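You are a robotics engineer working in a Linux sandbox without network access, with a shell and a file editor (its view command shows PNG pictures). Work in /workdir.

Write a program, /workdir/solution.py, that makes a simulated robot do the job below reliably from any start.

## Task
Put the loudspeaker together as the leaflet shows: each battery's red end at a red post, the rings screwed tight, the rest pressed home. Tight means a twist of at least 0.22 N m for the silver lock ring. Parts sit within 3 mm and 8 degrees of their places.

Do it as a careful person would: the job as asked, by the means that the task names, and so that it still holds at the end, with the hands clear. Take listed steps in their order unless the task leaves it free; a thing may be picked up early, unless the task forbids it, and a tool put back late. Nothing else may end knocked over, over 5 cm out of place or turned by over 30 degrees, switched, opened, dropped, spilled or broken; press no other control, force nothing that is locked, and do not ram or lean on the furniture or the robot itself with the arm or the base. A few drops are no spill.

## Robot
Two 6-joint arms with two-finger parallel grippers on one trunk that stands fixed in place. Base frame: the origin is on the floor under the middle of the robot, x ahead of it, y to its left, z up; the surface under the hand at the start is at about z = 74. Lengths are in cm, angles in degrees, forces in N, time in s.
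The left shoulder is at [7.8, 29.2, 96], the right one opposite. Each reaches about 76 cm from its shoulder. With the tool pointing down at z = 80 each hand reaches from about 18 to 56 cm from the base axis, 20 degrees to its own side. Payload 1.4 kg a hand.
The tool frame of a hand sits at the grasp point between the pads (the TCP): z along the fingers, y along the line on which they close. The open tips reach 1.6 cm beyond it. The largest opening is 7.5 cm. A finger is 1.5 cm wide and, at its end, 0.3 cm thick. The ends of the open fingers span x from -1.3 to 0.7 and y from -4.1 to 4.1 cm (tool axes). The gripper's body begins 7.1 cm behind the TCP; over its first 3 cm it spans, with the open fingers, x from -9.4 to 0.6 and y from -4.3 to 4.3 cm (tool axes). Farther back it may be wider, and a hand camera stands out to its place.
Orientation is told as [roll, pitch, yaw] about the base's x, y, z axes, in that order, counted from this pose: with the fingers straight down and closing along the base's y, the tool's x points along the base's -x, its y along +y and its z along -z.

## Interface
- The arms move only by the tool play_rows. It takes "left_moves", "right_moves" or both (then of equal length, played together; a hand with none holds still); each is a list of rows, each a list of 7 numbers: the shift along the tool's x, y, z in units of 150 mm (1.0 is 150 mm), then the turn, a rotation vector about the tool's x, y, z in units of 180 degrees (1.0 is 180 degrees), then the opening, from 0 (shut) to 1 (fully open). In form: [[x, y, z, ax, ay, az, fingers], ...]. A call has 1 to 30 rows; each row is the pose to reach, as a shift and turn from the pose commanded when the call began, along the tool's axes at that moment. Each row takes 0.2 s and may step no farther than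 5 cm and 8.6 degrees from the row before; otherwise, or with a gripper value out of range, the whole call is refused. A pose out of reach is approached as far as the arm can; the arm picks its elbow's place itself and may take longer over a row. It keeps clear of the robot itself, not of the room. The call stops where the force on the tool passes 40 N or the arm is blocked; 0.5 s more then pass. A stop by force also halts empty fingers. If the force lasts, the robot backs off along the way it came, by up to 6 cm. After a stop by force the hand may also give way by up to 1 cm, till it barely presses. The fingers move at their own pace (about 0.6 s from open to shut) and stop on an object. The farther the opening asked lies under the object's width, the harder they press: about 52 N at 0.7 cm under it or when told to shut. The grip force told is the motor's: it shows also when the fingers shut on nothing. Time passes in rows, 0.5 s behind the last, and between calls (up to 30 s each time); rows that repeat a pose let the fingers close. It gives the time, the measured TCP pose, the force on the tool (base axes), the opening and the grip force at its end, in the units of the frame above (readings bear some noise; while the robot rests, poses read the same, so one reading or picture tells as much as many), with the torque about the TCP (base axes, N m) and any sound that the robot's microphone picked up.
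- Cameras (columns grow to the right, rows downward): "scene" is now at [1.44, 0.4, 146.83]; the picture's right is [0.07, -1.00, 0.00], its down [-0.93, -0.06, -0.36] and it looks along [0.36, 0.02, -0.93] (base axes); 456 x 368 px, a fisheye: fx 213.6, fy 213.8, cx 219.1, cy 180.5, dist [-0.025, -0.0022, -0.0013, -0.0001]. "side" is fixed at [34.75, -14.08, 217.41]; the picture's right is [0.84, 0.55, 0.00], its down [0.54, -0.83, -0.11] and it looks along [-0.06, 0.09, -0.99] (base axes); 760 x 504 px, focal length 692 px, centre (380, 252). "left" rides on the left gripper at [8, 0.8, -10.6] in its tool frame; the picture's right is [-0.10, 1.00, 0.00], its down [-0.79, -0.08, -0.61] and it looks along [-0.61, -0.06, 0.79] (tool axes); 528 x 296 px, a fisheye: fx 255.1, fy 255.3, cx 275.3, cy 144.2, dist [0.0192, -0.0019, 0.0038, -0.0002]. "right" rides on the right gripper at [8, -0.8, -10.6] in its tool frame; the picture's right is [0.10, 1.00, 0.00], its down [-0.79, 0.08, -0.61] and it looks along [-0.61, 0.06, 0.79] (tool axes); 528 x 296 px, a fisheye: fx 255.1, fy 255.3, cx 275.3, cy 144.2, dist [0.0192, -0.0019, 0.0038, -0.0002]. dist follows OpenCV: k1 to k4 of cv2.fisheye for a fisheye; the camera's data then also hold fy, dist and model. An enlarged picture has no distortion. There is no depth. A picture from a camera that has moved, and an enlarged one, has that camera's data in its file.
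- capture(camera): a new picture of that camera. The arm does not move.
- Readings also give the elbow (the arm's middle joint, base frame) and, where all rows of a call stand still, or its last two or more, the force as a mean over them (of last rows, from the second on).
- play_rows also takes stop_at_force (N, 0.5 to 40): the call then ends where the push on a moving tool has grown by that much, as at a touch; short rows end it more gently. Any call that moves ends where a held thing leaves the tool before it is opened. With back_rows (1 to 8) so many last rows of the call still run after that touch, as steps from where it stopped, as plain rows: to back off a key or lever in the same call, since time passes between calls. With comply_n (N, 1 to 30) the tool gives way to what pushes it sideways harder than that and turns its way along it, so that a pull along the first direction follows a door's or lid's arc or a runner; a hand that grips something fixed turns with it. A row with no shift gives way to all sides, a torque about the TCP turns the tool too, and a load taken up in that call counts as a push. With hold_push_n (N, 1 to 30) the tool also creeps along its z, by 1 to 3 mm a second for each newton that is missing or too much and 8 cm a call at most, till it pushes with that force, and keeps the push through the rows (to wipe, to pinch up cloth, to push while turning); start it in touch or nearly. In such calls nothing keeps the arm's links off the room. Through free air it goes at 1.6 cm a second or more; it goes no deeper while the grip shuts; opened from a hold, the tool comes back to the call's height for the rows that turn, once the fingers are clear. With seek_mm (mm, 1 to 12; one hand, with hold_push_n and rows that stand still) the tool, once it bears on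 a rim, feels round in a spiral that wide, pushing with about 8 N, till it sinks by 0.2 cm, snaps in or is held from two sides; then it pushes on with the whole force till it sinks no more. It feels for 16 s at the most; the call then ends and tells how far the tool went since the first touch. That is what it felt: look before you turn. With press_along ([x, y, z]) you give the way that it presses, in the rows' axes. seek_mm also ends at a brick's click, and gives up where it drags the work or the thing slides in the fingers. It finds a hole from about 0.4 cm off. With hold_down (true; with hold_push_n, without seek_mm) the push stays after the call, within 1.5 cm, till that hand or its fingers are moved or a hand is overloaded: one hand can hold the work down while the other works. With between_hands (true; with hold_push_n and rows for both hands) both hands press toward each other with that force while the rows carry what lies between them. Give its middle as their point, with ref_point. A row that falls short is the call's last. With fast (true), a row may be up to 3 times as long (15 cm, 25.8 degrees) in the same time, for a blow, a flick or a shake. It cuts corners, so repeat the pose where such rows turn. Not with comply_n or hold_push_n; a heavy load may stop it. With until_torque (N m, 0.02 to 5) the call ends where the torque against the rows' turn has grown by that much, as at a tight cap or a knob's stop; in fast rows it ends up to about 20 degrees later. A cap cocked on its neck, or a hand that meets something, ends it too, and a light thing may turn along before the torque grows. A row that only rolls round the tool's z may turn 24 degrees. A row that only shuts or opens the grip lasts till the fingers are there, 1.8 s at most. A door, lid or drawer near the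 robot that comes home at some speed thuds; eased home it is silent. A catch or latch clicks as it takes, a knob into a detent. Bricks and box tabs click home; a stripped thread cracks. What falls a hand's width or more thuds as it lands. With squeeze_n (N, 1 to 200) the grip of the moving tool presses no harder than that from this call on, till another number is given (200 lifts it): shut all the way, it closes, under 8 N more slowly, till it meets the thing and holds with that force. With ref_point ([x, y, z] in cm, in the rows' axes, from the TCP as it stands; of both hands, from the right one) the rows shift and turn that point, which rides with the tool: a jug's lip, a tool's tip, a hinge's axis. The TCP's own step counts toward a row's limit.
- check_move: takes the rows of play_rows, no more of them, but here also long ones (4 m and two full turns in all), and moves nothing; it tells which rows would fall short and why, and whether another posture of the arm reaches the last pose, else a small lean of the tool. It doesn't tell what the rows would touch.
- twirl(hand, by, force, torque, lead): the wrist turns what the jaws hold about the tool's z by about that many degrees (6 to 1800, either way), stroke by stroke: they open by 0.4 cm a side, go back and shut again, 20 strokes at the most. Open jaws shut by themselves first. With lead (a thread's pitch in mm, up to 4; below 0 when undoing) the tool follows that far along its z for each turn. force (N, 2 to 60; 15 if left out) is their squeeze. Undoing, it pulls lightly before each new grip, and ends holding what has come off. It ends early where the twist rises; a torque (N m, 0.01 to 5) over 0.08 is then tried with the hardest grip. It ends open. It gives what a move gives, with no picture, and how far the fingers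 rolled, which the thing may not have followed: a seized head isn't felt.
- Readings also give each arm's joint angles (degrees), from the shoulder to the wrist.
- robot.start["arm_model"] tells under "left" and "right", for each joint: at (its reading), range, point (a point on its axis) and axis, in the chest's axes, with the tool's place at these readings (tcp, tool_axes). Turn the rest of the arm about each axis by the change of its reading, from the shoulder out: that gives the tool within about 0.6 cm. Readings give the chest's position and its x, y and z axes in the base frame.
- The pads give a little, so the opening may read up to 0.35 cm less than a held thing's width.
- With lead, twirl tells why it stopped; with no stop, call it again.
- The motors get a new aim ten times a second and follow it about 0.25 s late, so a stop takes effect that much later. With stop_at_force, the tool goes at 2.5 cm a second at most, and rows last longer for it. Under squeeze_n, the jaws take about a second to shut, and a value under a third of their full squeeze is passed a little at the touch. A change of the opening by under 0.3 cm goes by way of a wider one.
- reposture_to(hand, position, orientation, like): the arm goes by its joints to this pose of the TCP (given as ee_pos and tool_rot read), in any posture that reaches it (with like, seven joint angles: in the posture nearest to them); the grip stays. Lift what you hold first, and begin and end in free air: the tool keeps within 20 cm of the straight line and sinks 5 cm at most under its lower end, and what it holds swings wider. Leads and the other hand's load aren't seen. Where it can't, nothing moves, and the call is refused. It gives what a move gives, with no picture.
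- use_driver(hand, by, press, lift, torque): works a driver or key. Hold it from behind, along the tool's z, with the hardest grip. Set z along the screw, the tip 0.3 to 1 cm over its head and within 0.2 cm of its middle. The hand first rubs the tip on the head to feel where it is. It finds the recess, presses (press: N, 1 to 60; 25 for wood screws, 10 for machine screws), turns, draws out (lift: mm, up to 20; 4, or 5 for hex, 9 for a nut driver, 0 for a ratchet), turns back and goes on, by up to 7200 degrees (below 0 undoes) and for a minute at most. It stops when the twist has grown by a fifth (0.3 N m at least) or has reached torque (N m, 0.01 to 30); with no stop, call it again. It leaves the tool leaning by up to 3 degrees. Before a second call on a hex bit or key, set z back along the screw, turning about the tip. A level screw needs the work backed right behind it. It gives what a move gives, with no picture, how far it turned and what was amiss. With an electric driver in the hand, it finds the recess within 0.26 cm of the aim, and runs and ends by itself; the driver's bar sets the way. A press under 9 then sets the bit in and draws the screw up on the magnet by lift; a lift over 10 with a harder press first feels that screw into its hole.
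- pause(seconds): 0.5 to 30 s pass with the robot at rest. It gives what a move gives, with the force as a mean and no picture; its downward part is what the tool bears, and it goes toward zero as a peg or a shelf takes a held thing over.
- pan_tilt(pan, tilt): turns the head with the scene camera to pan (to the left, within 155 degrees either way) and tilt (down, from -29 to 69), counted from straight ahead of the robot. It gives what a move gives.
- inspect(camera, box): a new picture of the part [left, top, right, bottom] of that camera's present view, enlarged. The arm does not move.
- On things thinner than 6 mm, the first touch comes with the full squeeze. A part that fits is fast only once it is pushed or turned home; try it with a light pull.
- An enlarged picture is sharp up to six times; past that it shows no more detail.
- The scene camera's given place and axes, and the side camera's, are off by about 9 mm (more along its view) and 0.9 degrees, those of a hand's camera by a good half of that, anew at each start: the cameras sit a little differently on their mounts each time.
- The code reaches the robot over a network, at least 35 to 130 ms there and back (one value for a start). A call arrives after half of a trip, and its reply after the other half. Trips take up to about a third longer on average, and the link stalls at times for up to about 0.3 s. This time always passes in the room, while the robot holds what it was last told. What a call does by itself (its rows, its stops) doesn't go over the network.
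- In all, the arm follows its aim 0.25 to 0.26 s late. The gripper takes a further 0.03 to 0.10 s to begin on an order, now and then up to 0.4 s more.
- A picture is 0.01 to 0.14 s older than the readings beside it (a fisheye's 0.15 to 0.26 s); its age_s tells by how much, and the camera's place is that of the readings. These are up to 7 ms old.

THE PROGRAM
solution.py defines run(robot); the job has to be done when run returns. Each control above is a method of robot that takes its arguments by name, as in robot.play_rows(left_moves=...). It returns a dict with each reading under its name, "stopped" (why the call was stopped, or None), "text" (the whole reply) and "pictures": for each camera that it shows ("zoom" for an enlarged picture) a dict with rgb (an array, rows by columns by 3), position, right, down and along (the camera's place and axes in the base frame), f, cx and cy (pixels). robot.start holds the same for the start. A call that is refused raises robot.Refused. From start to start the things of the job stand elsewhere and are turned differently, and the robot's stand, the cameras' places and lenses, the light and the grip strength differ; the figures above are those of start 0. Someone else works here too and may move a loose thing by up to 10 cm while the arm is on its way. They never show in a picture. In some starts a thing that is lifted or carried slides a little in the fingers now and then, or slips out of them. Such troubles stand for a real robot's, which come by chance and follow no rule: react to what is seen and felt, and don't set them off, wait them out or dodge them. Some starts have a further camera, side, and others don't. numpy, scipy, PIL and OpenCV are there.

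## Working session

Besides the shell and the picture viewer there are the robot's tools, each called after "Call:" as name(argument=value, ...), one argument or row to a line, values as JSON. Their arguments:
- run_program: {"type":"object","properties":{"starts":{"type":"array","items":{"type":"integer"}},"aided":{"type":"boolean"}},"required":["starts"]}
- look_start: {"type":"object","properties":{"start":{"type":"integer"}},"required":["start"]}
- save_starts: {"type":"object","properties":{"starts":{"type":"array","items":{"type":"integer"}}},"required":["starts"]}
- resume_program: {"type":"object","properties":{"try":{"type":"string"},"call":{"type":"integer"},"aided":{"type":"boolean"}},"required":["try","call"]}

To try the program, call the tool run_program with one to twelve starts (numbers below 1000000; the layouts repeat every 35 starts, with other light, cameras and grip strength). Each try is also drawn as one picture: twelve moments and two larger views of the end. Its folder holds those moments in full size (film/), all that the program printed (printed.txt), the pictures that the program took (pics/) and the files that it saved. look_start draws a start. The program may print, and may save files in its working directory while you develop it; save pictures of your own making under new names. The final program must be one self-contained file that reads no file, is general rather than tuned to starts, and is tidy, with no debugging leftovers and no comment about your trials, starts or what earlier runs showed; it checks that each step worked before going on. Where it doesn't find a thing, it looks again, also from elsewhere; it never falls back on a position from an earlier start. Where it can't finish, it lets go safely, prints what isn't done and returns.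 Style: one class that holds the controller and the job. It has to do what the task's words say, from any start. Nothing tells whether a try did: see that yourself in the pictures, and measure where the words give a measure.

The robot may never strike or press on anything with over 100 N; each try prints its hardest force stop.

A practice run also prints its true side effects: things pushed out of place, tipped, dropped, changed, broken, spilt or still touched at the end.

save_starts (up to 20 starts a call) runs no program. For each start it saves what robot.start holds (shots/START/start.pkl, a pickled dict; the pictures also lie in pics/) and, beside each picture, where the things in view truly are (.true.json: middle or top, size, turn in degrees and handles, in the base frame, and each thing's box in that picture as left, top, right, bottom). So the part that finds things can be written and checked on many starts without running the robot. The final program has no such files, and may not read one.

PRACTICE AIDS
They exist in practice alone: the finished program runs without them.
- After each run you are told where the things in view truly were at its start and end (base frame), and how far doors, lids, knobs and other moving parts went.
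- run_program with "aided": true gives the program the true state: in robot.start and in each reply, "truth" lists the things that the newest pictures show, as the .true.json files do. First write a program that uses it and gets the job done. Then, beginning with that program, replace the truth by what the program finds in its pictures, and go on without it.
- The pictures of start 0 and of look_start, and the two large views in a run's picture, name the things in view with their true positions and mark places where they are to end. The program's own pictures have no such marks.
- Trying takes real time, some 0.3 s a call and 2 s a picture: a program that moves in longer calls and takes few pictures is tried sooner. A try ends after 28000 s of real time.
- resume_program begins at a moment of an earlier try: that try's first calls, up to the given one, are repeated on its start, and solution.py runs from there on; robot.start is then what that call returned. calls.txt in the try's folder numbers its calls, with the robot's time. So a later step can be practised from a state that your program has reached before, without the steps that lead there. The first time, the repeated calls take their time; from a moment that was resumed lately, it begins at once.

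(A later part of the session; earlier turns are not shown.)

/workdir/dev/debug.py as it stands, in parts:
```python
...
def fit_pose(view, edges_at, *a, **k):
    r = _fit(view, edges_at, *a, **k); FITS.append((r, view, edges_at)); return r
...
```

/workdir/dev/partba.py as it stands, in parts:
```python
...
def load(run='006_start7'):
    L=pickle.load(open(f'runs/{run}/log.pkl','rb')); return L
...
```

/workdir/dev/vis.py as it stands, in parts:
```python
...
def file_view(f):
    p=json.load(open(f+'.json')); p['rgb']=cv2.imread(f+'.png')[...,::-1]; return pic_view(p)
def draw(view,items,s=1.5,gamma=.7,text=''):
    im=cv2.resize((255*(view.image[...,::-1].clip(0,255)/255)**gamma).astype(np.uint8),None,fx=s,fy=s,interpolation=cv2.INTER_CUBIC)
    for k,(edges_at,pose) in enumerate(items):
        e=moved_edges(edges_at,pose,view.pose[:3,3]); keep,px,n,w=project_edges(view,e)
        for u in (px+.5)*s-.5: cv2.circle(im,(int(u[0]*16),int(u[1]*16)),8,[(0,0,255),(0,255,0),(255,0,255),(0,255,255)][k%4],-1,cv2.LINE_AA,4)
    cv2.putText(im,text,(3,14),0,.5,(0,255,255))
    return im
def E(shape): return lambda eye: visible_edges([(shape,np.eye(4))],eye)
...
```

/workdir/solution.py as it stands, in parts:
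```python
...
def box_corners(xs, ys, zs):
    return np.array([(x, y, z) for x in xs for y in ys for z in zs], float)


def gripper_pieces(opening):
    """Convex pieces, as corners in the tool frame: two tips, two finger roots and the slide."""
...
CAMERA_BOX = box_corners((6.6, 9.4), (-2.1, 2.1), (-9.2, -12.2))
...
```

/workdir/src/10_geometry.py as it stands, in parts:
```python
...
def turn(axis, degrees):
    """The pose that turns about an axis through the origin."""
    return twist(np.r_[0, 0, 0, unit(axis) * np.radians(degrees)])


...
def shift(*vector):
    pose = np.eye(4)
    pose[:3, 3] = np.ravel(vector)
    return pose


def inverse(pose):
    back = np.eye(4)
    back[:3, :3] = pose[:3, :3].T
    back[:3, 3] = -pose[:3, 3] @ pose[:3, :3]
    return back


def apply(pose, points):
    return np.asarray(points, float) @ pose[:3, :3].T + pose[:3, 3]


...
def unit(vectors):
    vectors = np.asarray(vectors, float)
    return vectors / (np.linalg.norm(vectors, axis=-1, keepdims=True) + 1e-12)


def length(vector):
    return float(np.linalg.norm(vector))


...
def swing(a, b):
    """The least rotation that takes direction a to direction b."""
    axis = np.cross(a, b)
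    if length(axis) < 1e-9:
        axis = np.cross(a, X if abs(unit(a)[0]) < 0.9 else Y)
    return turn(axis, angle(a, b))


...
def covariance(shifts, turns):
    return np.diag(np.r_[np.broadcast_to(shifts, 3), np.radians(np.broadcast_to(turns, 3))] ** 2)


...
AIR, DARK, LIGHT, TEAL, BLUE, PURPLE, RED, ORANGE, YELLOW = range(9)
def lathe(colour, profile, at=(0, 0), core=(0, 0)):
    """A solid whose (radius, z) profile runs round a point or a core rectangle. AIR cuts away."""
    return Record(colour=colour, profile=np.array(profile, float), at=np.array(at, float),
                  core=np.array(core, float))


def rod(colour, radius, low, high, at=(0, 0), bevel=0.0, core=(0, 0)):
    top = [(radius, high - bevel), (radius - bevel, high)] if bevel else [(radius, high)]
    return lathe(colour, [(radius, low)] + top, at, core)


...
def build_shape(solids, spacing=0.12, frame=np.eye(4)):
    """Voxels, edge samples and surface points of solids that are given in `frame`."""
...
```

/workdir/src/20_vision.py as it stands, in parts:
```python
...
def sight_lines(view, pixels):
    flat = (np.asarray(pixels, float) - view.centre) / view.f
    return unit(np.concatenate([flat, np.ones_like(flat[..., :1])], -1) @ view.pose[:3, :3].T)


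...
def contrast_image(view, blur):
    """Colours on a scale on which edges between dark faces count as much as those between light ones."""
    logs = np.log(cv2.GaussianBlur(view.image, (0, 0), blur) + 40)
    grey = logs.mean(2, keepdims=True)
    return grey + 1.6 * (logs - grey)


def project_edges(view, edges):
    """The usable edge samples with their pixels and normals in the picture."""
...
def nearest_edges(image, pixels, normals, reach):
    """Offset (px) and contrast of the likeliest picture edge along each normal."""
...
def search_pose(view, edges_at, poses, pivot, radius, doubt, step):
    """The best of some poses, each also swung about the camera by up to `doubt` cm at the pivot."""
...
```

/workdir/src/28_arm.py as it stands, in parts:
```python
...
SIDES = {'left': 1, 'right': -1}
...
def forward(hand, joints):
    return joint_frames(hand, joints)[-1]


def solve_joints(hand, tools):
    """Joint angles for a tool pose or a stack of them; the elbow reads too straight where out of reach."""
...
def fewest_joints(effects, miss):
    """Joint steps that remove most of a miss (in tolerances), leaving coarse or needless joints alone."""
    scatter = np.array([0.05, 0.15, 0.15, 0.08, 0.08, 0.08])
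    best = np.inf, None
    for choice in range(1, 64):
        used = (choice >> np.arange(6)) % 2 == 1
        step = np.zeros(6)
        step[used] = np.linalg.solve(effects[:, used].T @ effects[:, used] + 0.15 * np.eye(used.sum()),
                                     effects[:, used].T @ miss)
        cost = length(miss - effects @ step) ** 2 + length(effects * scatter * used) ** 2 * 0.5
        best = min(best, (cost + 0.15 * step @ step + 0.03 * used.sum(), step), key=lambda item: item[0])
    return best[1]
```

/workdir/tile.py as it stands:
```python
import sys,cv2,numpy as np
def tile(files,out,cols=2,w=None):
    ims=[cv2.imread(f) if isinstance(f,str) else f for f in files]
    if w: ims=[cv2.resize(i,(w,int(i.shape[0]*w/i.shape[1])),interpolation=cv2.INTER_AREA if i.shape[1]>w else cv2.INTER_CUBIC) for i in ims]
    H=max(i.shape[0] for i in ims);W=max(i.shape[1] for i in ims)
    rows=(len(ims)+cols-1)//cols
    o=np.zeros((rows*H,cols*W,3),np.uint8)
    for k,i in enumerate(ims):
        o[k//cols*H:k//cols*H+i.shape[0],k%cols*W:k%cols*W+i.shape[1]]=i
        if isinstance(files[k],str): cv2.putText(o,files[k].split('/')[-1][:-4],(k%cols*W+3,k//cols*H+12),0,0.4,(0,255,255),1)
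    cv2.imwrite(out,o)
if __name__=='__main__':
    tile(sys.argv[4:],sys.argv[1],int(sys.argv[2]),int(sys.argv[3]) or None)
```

View /workdir/v.png

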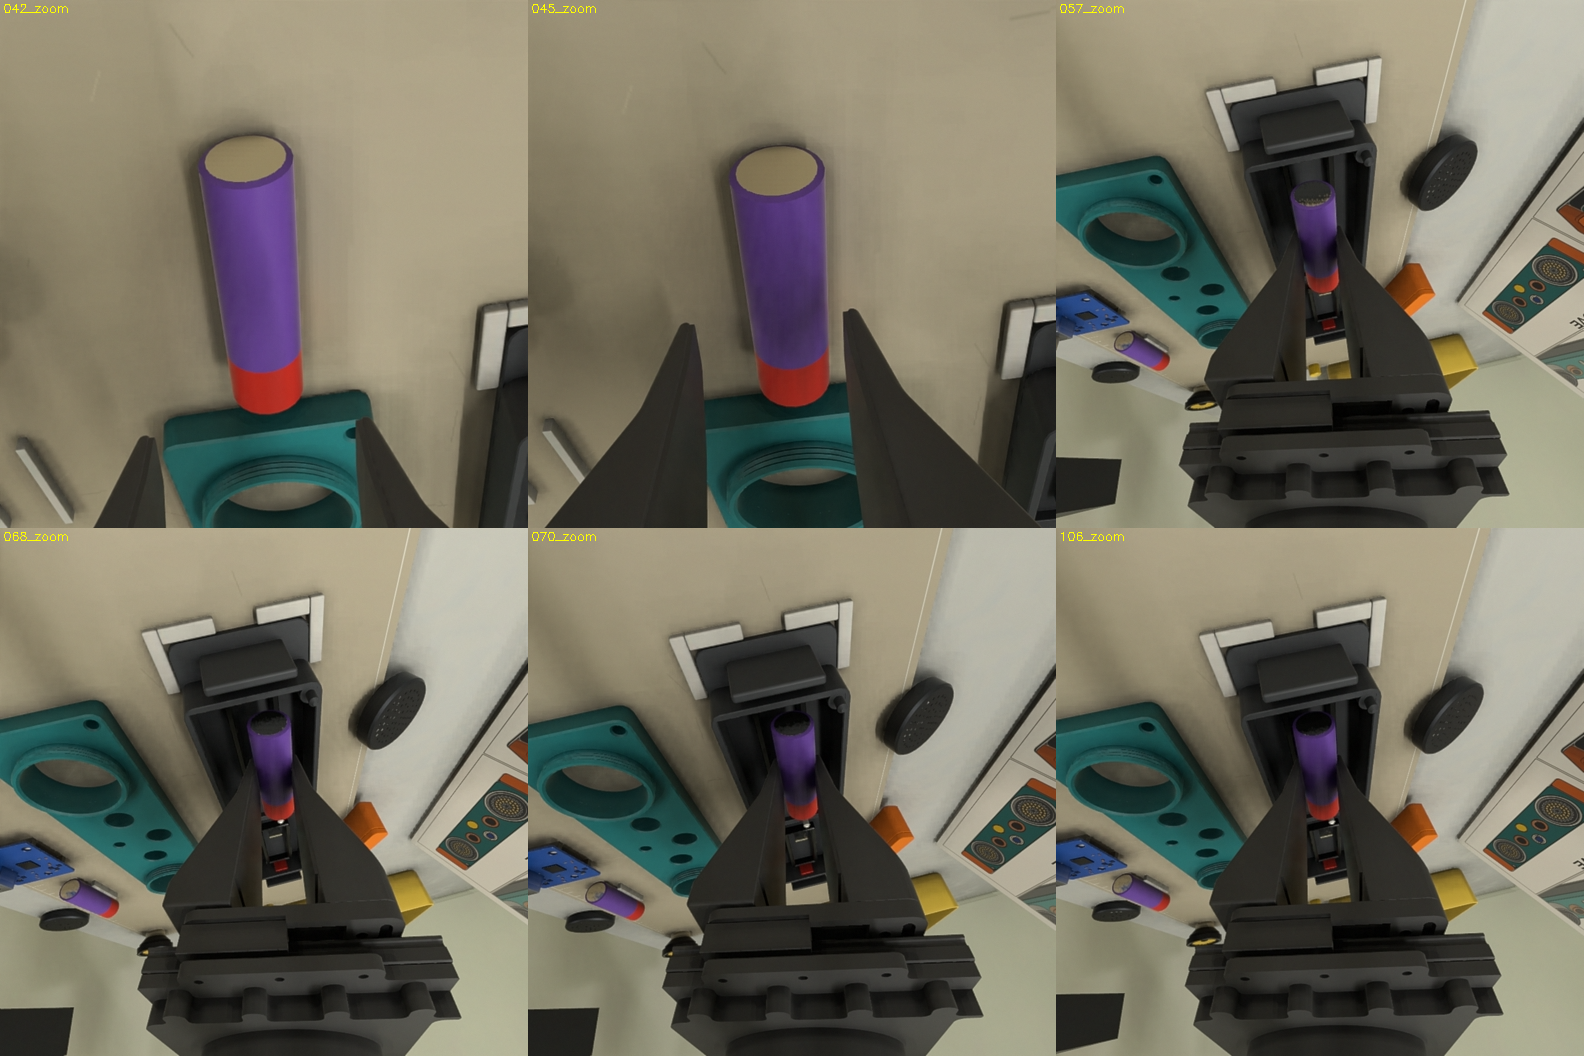

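```bash
cd /workdir && for r in runs/009_start11 runs/009_start7 runs/010_start11 runs/010_start7 runs/011_start7 runs/012_start19 runs/012_start5 ; do echo $r; grep -n "fix_on_thing.*battery" $r/printed.txt | cut -c1-150; done; head -50 runs/010_start7/calls.txt | cut -c1-100 | tail -15
```

```text
runs/009_start11
runs/009_start7
runs/010_start11
12:[29 79s] fix_on_thing #9 sup 0.76/31/4 battery rel change [ 0.02 -0.18 -0.03 -0.41  3.88  0.08] at [48.18 15.33 76.02] tilt 94
14:[35 88s] fix_on_thing #10 sup 0.74/31/3 battery rel change [-0.11  0.1   0.06  2.28 -0.26 -0.52] at [48.19 15.31 76.  ] tilt 94
44:[77 160s] fix_on_thing #24 sup 0.76/31/4 battery rel change [-0.24  0.17 -0.18 -2.83  3.65  0.6 ] at [39.27 -8.2  76.18] tilt 86
46:[82 168s] fix_on_thing #25 sup 0.72/31/3 battery rel change [-0.07 -0.1  -0.02 -0.13 -0.53  0.02] at [39.28 -8.19 76.18] tilt 87
runs/010_start7
12:[29 78s] fix_on_thing #9 sup 0.77/31/4 battery rel change [ 0.23  0.07 -0.25  1.97  5.07 -0.78] at [24.44 -8.14 76.11] tilt 95
14:[35 86s] fix_on_thing #10 sup 0.75/31/3 battery rel change [-0.19 -0.25  0.1  -0.27  0.11  0.97] at [24.42 -8.16 76.11] tilt 95
44:[76 163s] fix_on_thing #24 sup 0.77/31/4 battery rel change [-0.27 -0.    0.02 -6.38 -0.65  0.91] at [24.64 13.7  75.99] tilt 91
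46:[80 169s] fix_on_thing #25 sup 0.76/31/3 battery rel change [ 0.29  0.04 -0.12  0.58 -0.08 -0.2 ] at [24.6  13.72 76.01] tilt 91
runs/011_start7
runs/012_start19
13:[31 77s] fix_on_thing #9 sup 0.76/31/4 battery rel change [ 0.16 -0.31  0.04 -0.08  0.75  0.56] at [37.53 23.87 75.97] tilt 91
15:[33 80s] fix_on_thing #10 sup 0.73/31/3 battery rel change [ 0.15  0.12 -0.03  0.15 -0.17 -0.32] at [37.53 23.89 75.97] tilt 91
runs/012_start5
12:[30 83s] fix_on_thing #9 sup 0.77/31/4 battery rel change [ 0.24 -0.08  0.2  -7.42 -0.52  0.88] at [26.98  8.63 75.85] tilt 89
14:[32 88s] fix_on_thing #10 sup 0.75/31/3 battery rel change [-0.1   0.1   0.04 -0.05 -0.2  -0.02] at [26.99  8.64 75.84] tilt 89
36 88.2 s play_rows
37 89.4 s play_rows
38 91.0 s play_rows
39 92.1 s play_rows
40 94.5 s play_rows
41 96.0 s play_rows
42 99.5 s play_rows
43 99.5 s inspect
44 103.2 s play_rows
45 104.6 s play_rows
46 106.0 s play_rows
47 107.3 s play_rows
48 107.4 s inspect
49 113.7 s play_rows
50 115.4 s play_rows
```

```bash
cd /workdir && cat > dev/ba2.py <<'EOF'
exec(open('dev/vis.py').read())
def ba(make,D,items,fixed,reaches=(.15,.1,.06,.04,.03,.03,.02,.02)):
    names=[n for n in D if n not in fixed]
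    def pts(d,S):
        a,b=[np.concatenate(x) for x in list(zip(*map(outline,make(Record(**d)))))[:2]]
        return a[S.edge]*(1-S.share)+b[S.edge]*S.share
    for reach in reaches:
        S=build_shape(make(Record(**D)),.08); p0=pts(D,S)
        dP=np.stack([(pts({**D,n:D[n]+1e-4},S)-p0)/1e-4 for n in names],-1)
        H=np.eye(len(names))*200; g=np.zeros(len(names)); sup=[]
        for it in items:
            v,pose=it; r=fit_pose(v,E(S),pose,covariance(3,10),max(reach,.04),S.middle); it[1]=r.pose; sup.append(r.support)
            v2=Record(**vars(v)); v2.pose=inverse(r.pose)@v.pose; v=v2; eye=v.pose[:3,3]
            e=E(S)(eye); keep,px,n,ln=project_edges(v,e); rc=max(1,reach*v.f/length(eye))
            o,c=nearest_edges(contrast_image(v,.8),px,n,rc)
            loc=apply(inverse(v.pose),e[0][keep]); pull=(np.c_[n,-np.sum(n*loc[:,:2],1)/loc[:,2]]*v.f/loc[:,2:])@v.pose[:3,:3].T
            Jp=np.c_[pull,np.cross(e[0][keep],pull)]; J=np.einsum('nk,nkd->nd',pull,dP[e[3]][keep])
            W=np.sqrt(ln*c**2/(c**2+.04**2)/(1+(o/rc)**2))[:,None]
            U,s,_=np.linalg.svd(Jp*W,full_matrices=False); Q=U[:,s>s[0]*3e-2]; J=J*W; J-=Q@(Q.T@J); H+=J.T@J; g+=J.T@(o*W[:,0])
        st=np.linalg.solve(H,g)
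        for n,x in zip(names,st): D[n]=round(D[n]+float(np.clip(x,-.12,.12)),3)
    print(np.array(sup),D); S=build_shape(make(Record(**D)),.08)
    return [draw(v,[(E(S),p)],1.0) for v,p in items]
EOF
cat > dev/t2.py <<'EOF'
exec(open('dev/ba2.py').read())
def make(d): return [rod(LIGHT,d.rd,-d.e,0.05),lathe(PURPLE,[(.9,0),(.9,d.L-d.red)]),rod(RED,.9,d.L-d.red,d.L),rod(LIGHT,d.rn,d.L-.05,d.L+d.nub)]
D=dict(rd=.76,e=.03,L=6.4,red=1.6,rn=.35,nub=.08)
S=build_shape(make(Record(**D)),.08); items=[]
for r in '010_start11 010_start7 012_start19 012_start5'.split():
    for f in sorted(glob.glob(f'runs/{r}/pics/*zoom.png')):
        v=file_view(f[:-4]); im=v.image
        if v.f<600: continue
        P=(im[...,2]>im[...,1]*1.5+5)&(im[...,0]>im[...,1]*1.1); R=(im[...,0]>im[...,1]*3)&(im[...,0]>90)
        if P.sum()<9000 or R.sum()<1500: continue
        def at(m):
            l=sight_lines(v,np.argwhere(m).mean(0)[::-1]); return v.pose[:3,3]+l*(76.3-v.pose[2,3])/l[2]
        a,b=at(P),at(R); c=a+unit(b-a)*.8
        mask=(im.max(2)<75)&(np.ptp(im,axis=2)<16); mask=cv2.dilate(cv2.erode(mask.astype('u1'),np.ones((15,15))),np.ones((23,23))); v.usable[mask>0]=0
        hyp=[shift(c+unit(v.pose[:3,3]-c)*d)@turn(Z,y)@swing(Z,b-a+Z*k)@shift(-S.middle) for d in(-2,-1,0,1,2) for y in(-5,0,5) for k in (-.4,0,.4)]
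        ps=search_pose(v,E(S),hyp,S.middle,S.radius,1.5,.08)[:4]
        fit=max((fit_pose(v,E(S),p,covariance(3,10),.2,S.middle) for p in ps),key=lambda r:r.support)
        print(f,round(fit.support,2))
        if fit.support>.6: items.append([v,fit.pose])
tile(ba(make,D,items,[]),'v.png',4,400)
EOF
python3 dev/t2.py
```

```text
runs/010_start11/pics/039_zoom.png 0.81
runs/010_start11/pics/047_zoom.png 0.81
runs/010_start11/pics/099_zoom.png 0.86
runs/010_start7/pics/039_zoom.png 0.81
runs/010_start7/pics/046_zoom.png 0.81
runs/010_start7/pics/097_zoom.png 0.83
runs/012_start19/pics/041_zoom.png 0.78
runs/012_start19/pics/044_zoom.png 0.78
runs/012_start5/pics/041_zoom.png 0.79
runs/012_start5/pics/044_zoom.png 0.78
[0.9  0.89 0.9  0.94 0.92 0.88 0.92 0.9  0.92 0.93] {'rd': 0.767, 'e': 0.059, 'L': 6.19, 'red': 1.444, 'rn': 0.342, 'nub': 0.15}
```

View /workdir/v.png

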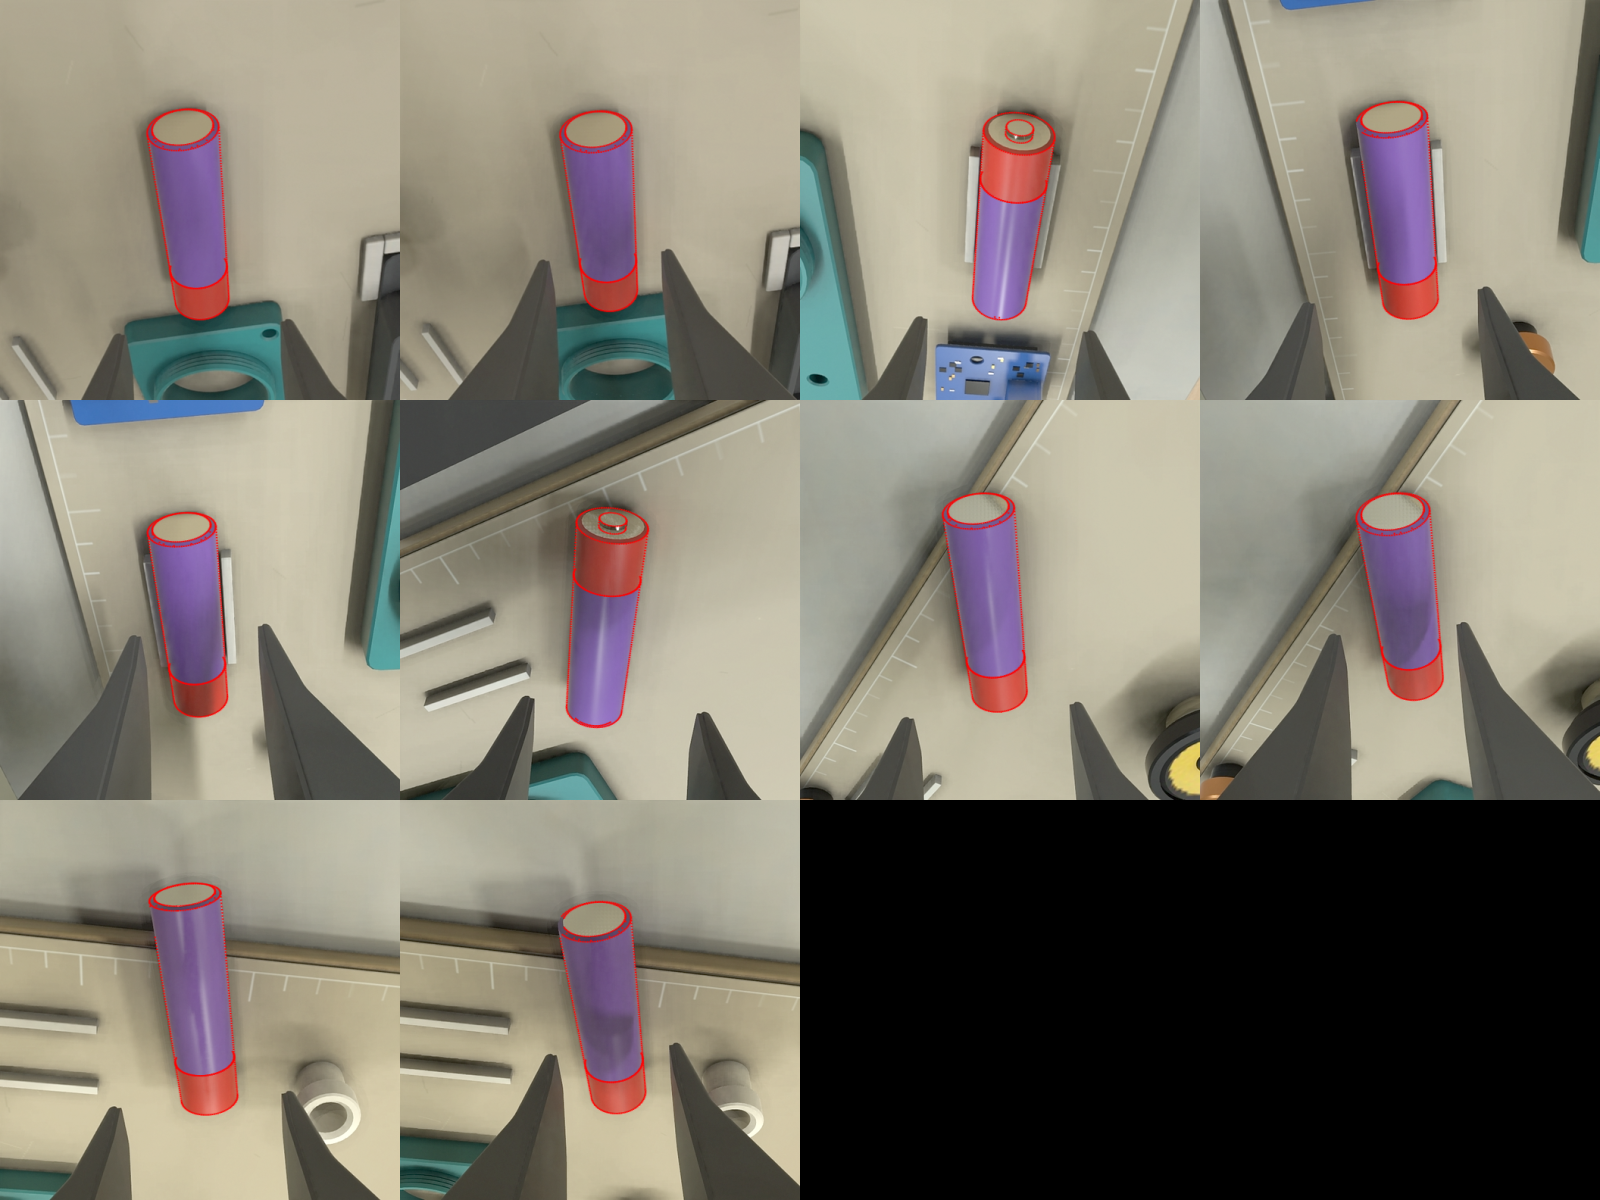

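```bash
cd /workdir && cat dev/e7.py; cat runs/014_start11/printed.txt | cut -c1-220 | head -40; cat dev/e6.py;  cat runs/013_start11/printed.txt | cut -c1-220 | head -30
```

```text
def run(robot):
    job = Assembler(Spy(robot)); arm = job.arms[0]; log = {}
    job.park(job.arms[1]); job.travel(arm, shift(57, 7, 84) @ tool_attitude(-60, 22, 10))
    q0 = solve_joints(arm.name, arm.command); f = friction(q0); T0 = arm.command
    def rec(tag, q): log.setdefault(tag, []).append((q.copy(), arm.joints.copy(), {k: v for k, v in DBG.last.items() if k != 'pictures'}))
    def go(tag, qs, **k):
        job.send(arm, [forward(arm.name, q) for q in qs], **k); rec(tag, qs[-1])
    def rep(tag, q):
        arm.command = forward(arm.name, q); job.resume_command(arm); rec(tag, q)
    b = 2 * f + RUN_UP
    for k in range(10): go('A', [q0 - a * b for a in [1, 1, 0, 0, 0]]); go('Arest', [q0] * 3)
    for k in range(10): rep('Rb', q0 - b); rep('R', q0); go('Rrest', [q0] * 3)
    for k in range(10): go('Sb', [q0 - b] * 2); go('S', [q0 - a * b for a in [.5, 0]], stop_at_force=39); go('Srest', [q0] * 3)
    for k in range(10): go('L', [q0 - a * b for a in [1, 1, *np.linspace(.7, 0, 20), 0]])
    for k in range(20): go('T', [q0 + 1e-3 * (k % 2)])
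    for k in range(10): go('U', [q0 + 0.03 * (k % 2)] * 2)
    print(DBG.last['text'])
    pickle.dump(log, open('log.pkl', 'wb'))
t: 208.2
left_ee_pos: [57.68, 6.56, 84.34]
left_tool_rot: [10.6, -23.6, -61.6]
left_ft_force: [0.2, 0.2, 1.8]
left_moment: [0.0, 0.04, -0.04]
left_width: 7.51
left_grasp_force: 0.0
left_joint angles: [25.4, 58.8, 0.0, 49.2, 46.6, 85.2, -32.9]
left_elbow: [28.14, 19.55, 109.62]
right_ee_pos: [22.74, -42.02, 96.89]
right_tool_rot: [-0.3, -0.3, -29.7]
right_ft_force: [0.1, -0.5, -0.6]
right_moment: [0.05, -0.02, 0.0]
right_width: 7.5
right_grasp_force: 0.0
right_joint angles: [-34.4, -5.1, 0.0, 111.9, 72.8, 90.3, -4.7]
right_elbow: [5.69, -29.96, 122.32]
left joints allow a turn about the tool's z of: [80.0, -150.0]
chest position: [-0.0, -0.02, 96.0]
chest axes: [[1.0, 0.0, 0.0], [0.0, 1.0, 0.0], [0.0, 0.0, 1.0]]
head pan, tilt: [-12.9, 51.6]
def run(robot):
    job = Assembler(Spy(robot)); arm = job.arms[0]; log = {}
    far = robot.start['left_ee_pos'][1] > 0 and abs(robot.start['left_ee_pos'][0] - 27.53) > .02
    job.park(job.arms[1]); job.travel(arm, shift(57, 7, 84) @ tool_attitude(-60, 22, 10) if far else shift(44, 5, 84) @ tool_attitude(-30, 12))
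    q0 = solve_joints(arm.name, arm.command); f = friction(q0); print(q0, f)
    def go(tag, qs):
        job.send(arm, [forward(arm.name, q) for q in qs]); log.setdefault(tag, []).append((qs[-1].copy(), arm.joints.copy(), DBG.t))
    sets = {'all': [1, 1, 1, 1, 1, 1], 'wrist': [0, 0, 0, 1, 1, 1], 'j2': [0, 1, 0, 0, 0, 0], 'j13': [1, 0, 1, 0, 0, 0]}
    for name, m in sets.items():
        b = np.array(m) * (2 * f + RUN_UP)
        for prof, pattern in (('A', [1, 1, 0, 0, 0]), ('B', [1, 1, .6, .3, .15, 0, 0]), ('C', [1.5, 1.5, 0, 0, 0]), ('D', [1.3, 0, 0]), ('E', [1, 1, 0, 0, 0, 0, 0, 0, 0])):
            if name != 'all' and prof in 'BE': continue
            for k in range(7): go(name + prof, [q0 - a * b for a in pattern])
    for k in range(6): go('rest', [q0] * 3)
    pickle.dump(log, open('log.pkl', 'wb'))
[-25.24  59.88 -40.37 -43.13  -4.27 -32.24] [0.28 1.47 0.74 0.55 0.5  0.5 ]
```

```bash
cd /workdir && cat > dev/t3.py <<'EOF'
exec(open('dev/off.py').read())
log=pickle.load(open('runs/014_start11/log.pkl','rb'))
def jq(r,h):
    a=r[h+'_joint angles']; s=SIDES[h]
    return np.array([-s*a[0],a[1],a[3]-90,a[4]-90,s*(a[5]-90),s*a[6]])
D=[];D2=[]
for tag in log:
    for q,j,r in log[tag]:
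        D.append(forward('left',jq(r,'left'))[:3,3]-r['left_ee_pos']); D2.append(jq(r,'left')-j)
print(np.mean(D,0),np.std(D,0),np.mean(D2,0),np.std(D2,0))
for s in range(20):
    r=pickle.load(open(f'shots/{s}/start.pkl','rb'))
    print([forward(h,jq(r,h))[:3,3]-r[h+'_ee_pos'] for h in SIDES],r['chest position'])
print([k for k in r], [k for k in log['A'][0][2]])
EOF
python3 dev/t3.py | cut -c1-900
```

```text
[-0. -0.  0.] [0.02 0.03 0.03] [-0.   -0.01  0.01 -0.01 -0.01  0.  ] [0.03 0.07 0.12 0.09 0.05 0.04]
[array([ 0.02, -0.  ,  0.01]), array([-0.  , -0.01, -0.03])] [-0.0, -0.01, 96.0]
[array([0.01, 0.04, 0.  ]), array([ 0.01,  0.02, -0.04])] [-0.01, 0.01, 95.99]
[array([-0.01, -0.03, -0.  ]), array([ 0.  , -0.  ,  0.01])] [0.0, 0.0, 95.99]
[array([-0.  , -0.  , -0.02]), array([ 0.  , -0.02,  0.02])] [0.02, 0.0, 96.01]
[array([ 0.02,  0.03, -0.02]), array([-0.03,  0.01, -0.02])] [0.01, -0.0, 96.0]
[array([-0.01,  0.01,  0.01]), array([ 0.  , -0.  , -0.01])] [0.01, 0.0, 96.03]
[array([0.02, 0.  , 0.02]), array([ 0.03,  0.01, -0.01])] [-0.01, 0.01, 95.99]
[array([0.02, 0.02, 0.01]), array([-0.02,  0.02,  0.02])] [-0.0, 0.0, 96.01]
[array([-0.01,  0.02, -0.04]), array([ 0.02, -0.01,  0.01])] [0.01, 0.02, 96.01]
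[array([-0.01, -0.01, -0.01]), array([ 0.02,  0.  , -0.01])] [-0.01, -0.0, 96.0]
[array([-0.03, -0.  ,  0.01]), array([ 0.02, -0.  , -0.02])] [-0.0, -0.0, 96.02]
[array([ 0.02, -0.03,  0.02]), array([ 0.01,  0.  , -0.02])] [-0.0, -0.02, 96.0]
[array([ 0.04, -0.03,  0.03]), array([-0.  , -0.01, -0.03])] [0.01, -0.02, 96.0]
[array([-0.02, -0.03, -0.01]), array([ 0.04, -0.01,  0.04])] [-0.01, 0.01, 96.0]
[array([ 0.05, -0.01,  0.06]), array([-0.01, -0.02, -0.02])] [0.01, -0.01, 96.0]
[array([ 0.01,  0.  , -0.01]), array([ 0.01,  0.03, -0.  ])] [-0.02, 0.0, 95.99]
[array([-0.01,  0.03, -0.03]), array([-0.03, -0.03, -0.03])] [-0.0, -0.02, 95.98]
[array([ 0.04, -0.02,  0.  ]), array([-0.02, -0.03,  0.  ])] [0.0, 0.0, 96.0]
[array([-0.02, -0.02, -0.02]), array([-0.01, -0.01, -0.02])] [0.0, 0.01, 96.01]
[array([ 0.04, -0.02, -0.02]), array([ 0.02, -0.04, -0.01])] [-0.01, -0.01, 95.99]
['stopped', 'text', 't', 'left_ee_pos', 'left_tool_rot', 'left_ft_force', 'left_moment', 'left_width', 'left_grasp_force', 'left_joint angles', 'left_elbow', 'right_ee_pos', 'right_tool_rot', 'right_ft_force', 'right_moment', 'right_width', 'right_grasp_force', 'right_joint angles', 'right_elbow', 'chest position', 'chest axes', 'head pan, tilt', 'pictures', 'arm_model'] ['stopped', 'text', 't', 'left_ee_pos', 'left_tool_rot', 'left_ft_force', 'left_mean force', 'left_moment', 'left_width', 'left_grasp_force', 'left_joint angles', 'left_elbow', 'right_ee_pos', 'right_tool_rot', 'right_ft_force', 'right_mean force', 'right_moment', 'right_width', 'right_grasp_force', 'right_joint angles', 'right_elbow', "left joints allow a turn about the tool's z of", 'chest position', 'chest axes', 'head pan, tilt', 'truth']
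```

```bash
cd /workdir && cat > dev/t4.py <<'EOF'
exec(open('dev/off.py').read())
P=pickle.load(open('runs/012_start0/probe.pkl','rb'))
import collections
print(collections.Counter(t[:140] if 'every' in t else t[-160:].split(':')[-1][:100] for _,_,t in P).most_common(6))
HAND=np.vstack([CAMERA_BOX, gripper_pieces(7.5)[-1], box_corners((-8,-.5),(-3.5,3.5),(-21,)), [(0,4,1.6),(0,-4,1.6)]])
bad=np.array(['every row' not in t for _,_,t in P]); rows=[]
for (h,T,t),b in zip(P,bad):
    p=apply(T,HAND); q=solve_joints(h,T)
    plat=np.maximum(p[:,0]-16.8+(p[:,1]/30)**2,p[:,2]-85.4).min()
    sh=np.hypot(p[:,0]-6,p[:,1]-30*SIDES[h]).min()-5.8
    rows.append((plat,sh,p[:,0].min(),q[2]))
rows=np.array(rows)
for m in 0,1,2,3:
    pred=np.minimum(rows[:,0],rows[:,1])<m; print(m,'missed',(bad&~pred).sum(),'needless',(~bad&pred).sum(),'of',bad.sum(),(~bad).sum())
pred=np.minimum(rows[:,0],rows[:,1])<1.5
for i in np.flatnonzero(bad&~pred): print(P[i][0],rows[i],P[i][1][:3,3],solve_joints(P[i][0],P[i][1]),P[i][2][-120:].replace('\n',' '))
EOF
python3 dev/t4.py | cut -c1-300
```

```text
[('every row is in reach', 324), ('ort by 1.9 cm and 2.0 degrees; no clear posture reaches the last pose from here; it does with the to', 2), (" the arm would meet the robot's body; short by 14.7 cm and 51.0 degrees; no clear posture reaches th", 1), ('rt by 3.5 cm and 17.0 degrees; no clear posture
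0 missed 20 needless 18 of 196 324
1 missed 7 needless 34 of 196 324
2 missed 2 needless 68 of 196 324
3 missed 1 needless 101 of 196 324
left [ 6.18 27.35 21.9  -7.54] [30.88 -0.5  82.71] [ -50.31   41.59   -7.54  -22.9   -15.6  -102.39] at its end (1 is at the shoulder); short by 26.2 cm and 103.0 degrees; another posture of the arm reaches the last pose)
right [ 2.23 18.8  19.02 46.1 ] [26.48  3.31 77.59] [  51.97   26.13   46.1  -112.37   20.77   21.5 ] he arm would meet the robot's body; short by 32.7 cm and 77.0 degrees; another posture of the arm reaches the last pose)
```

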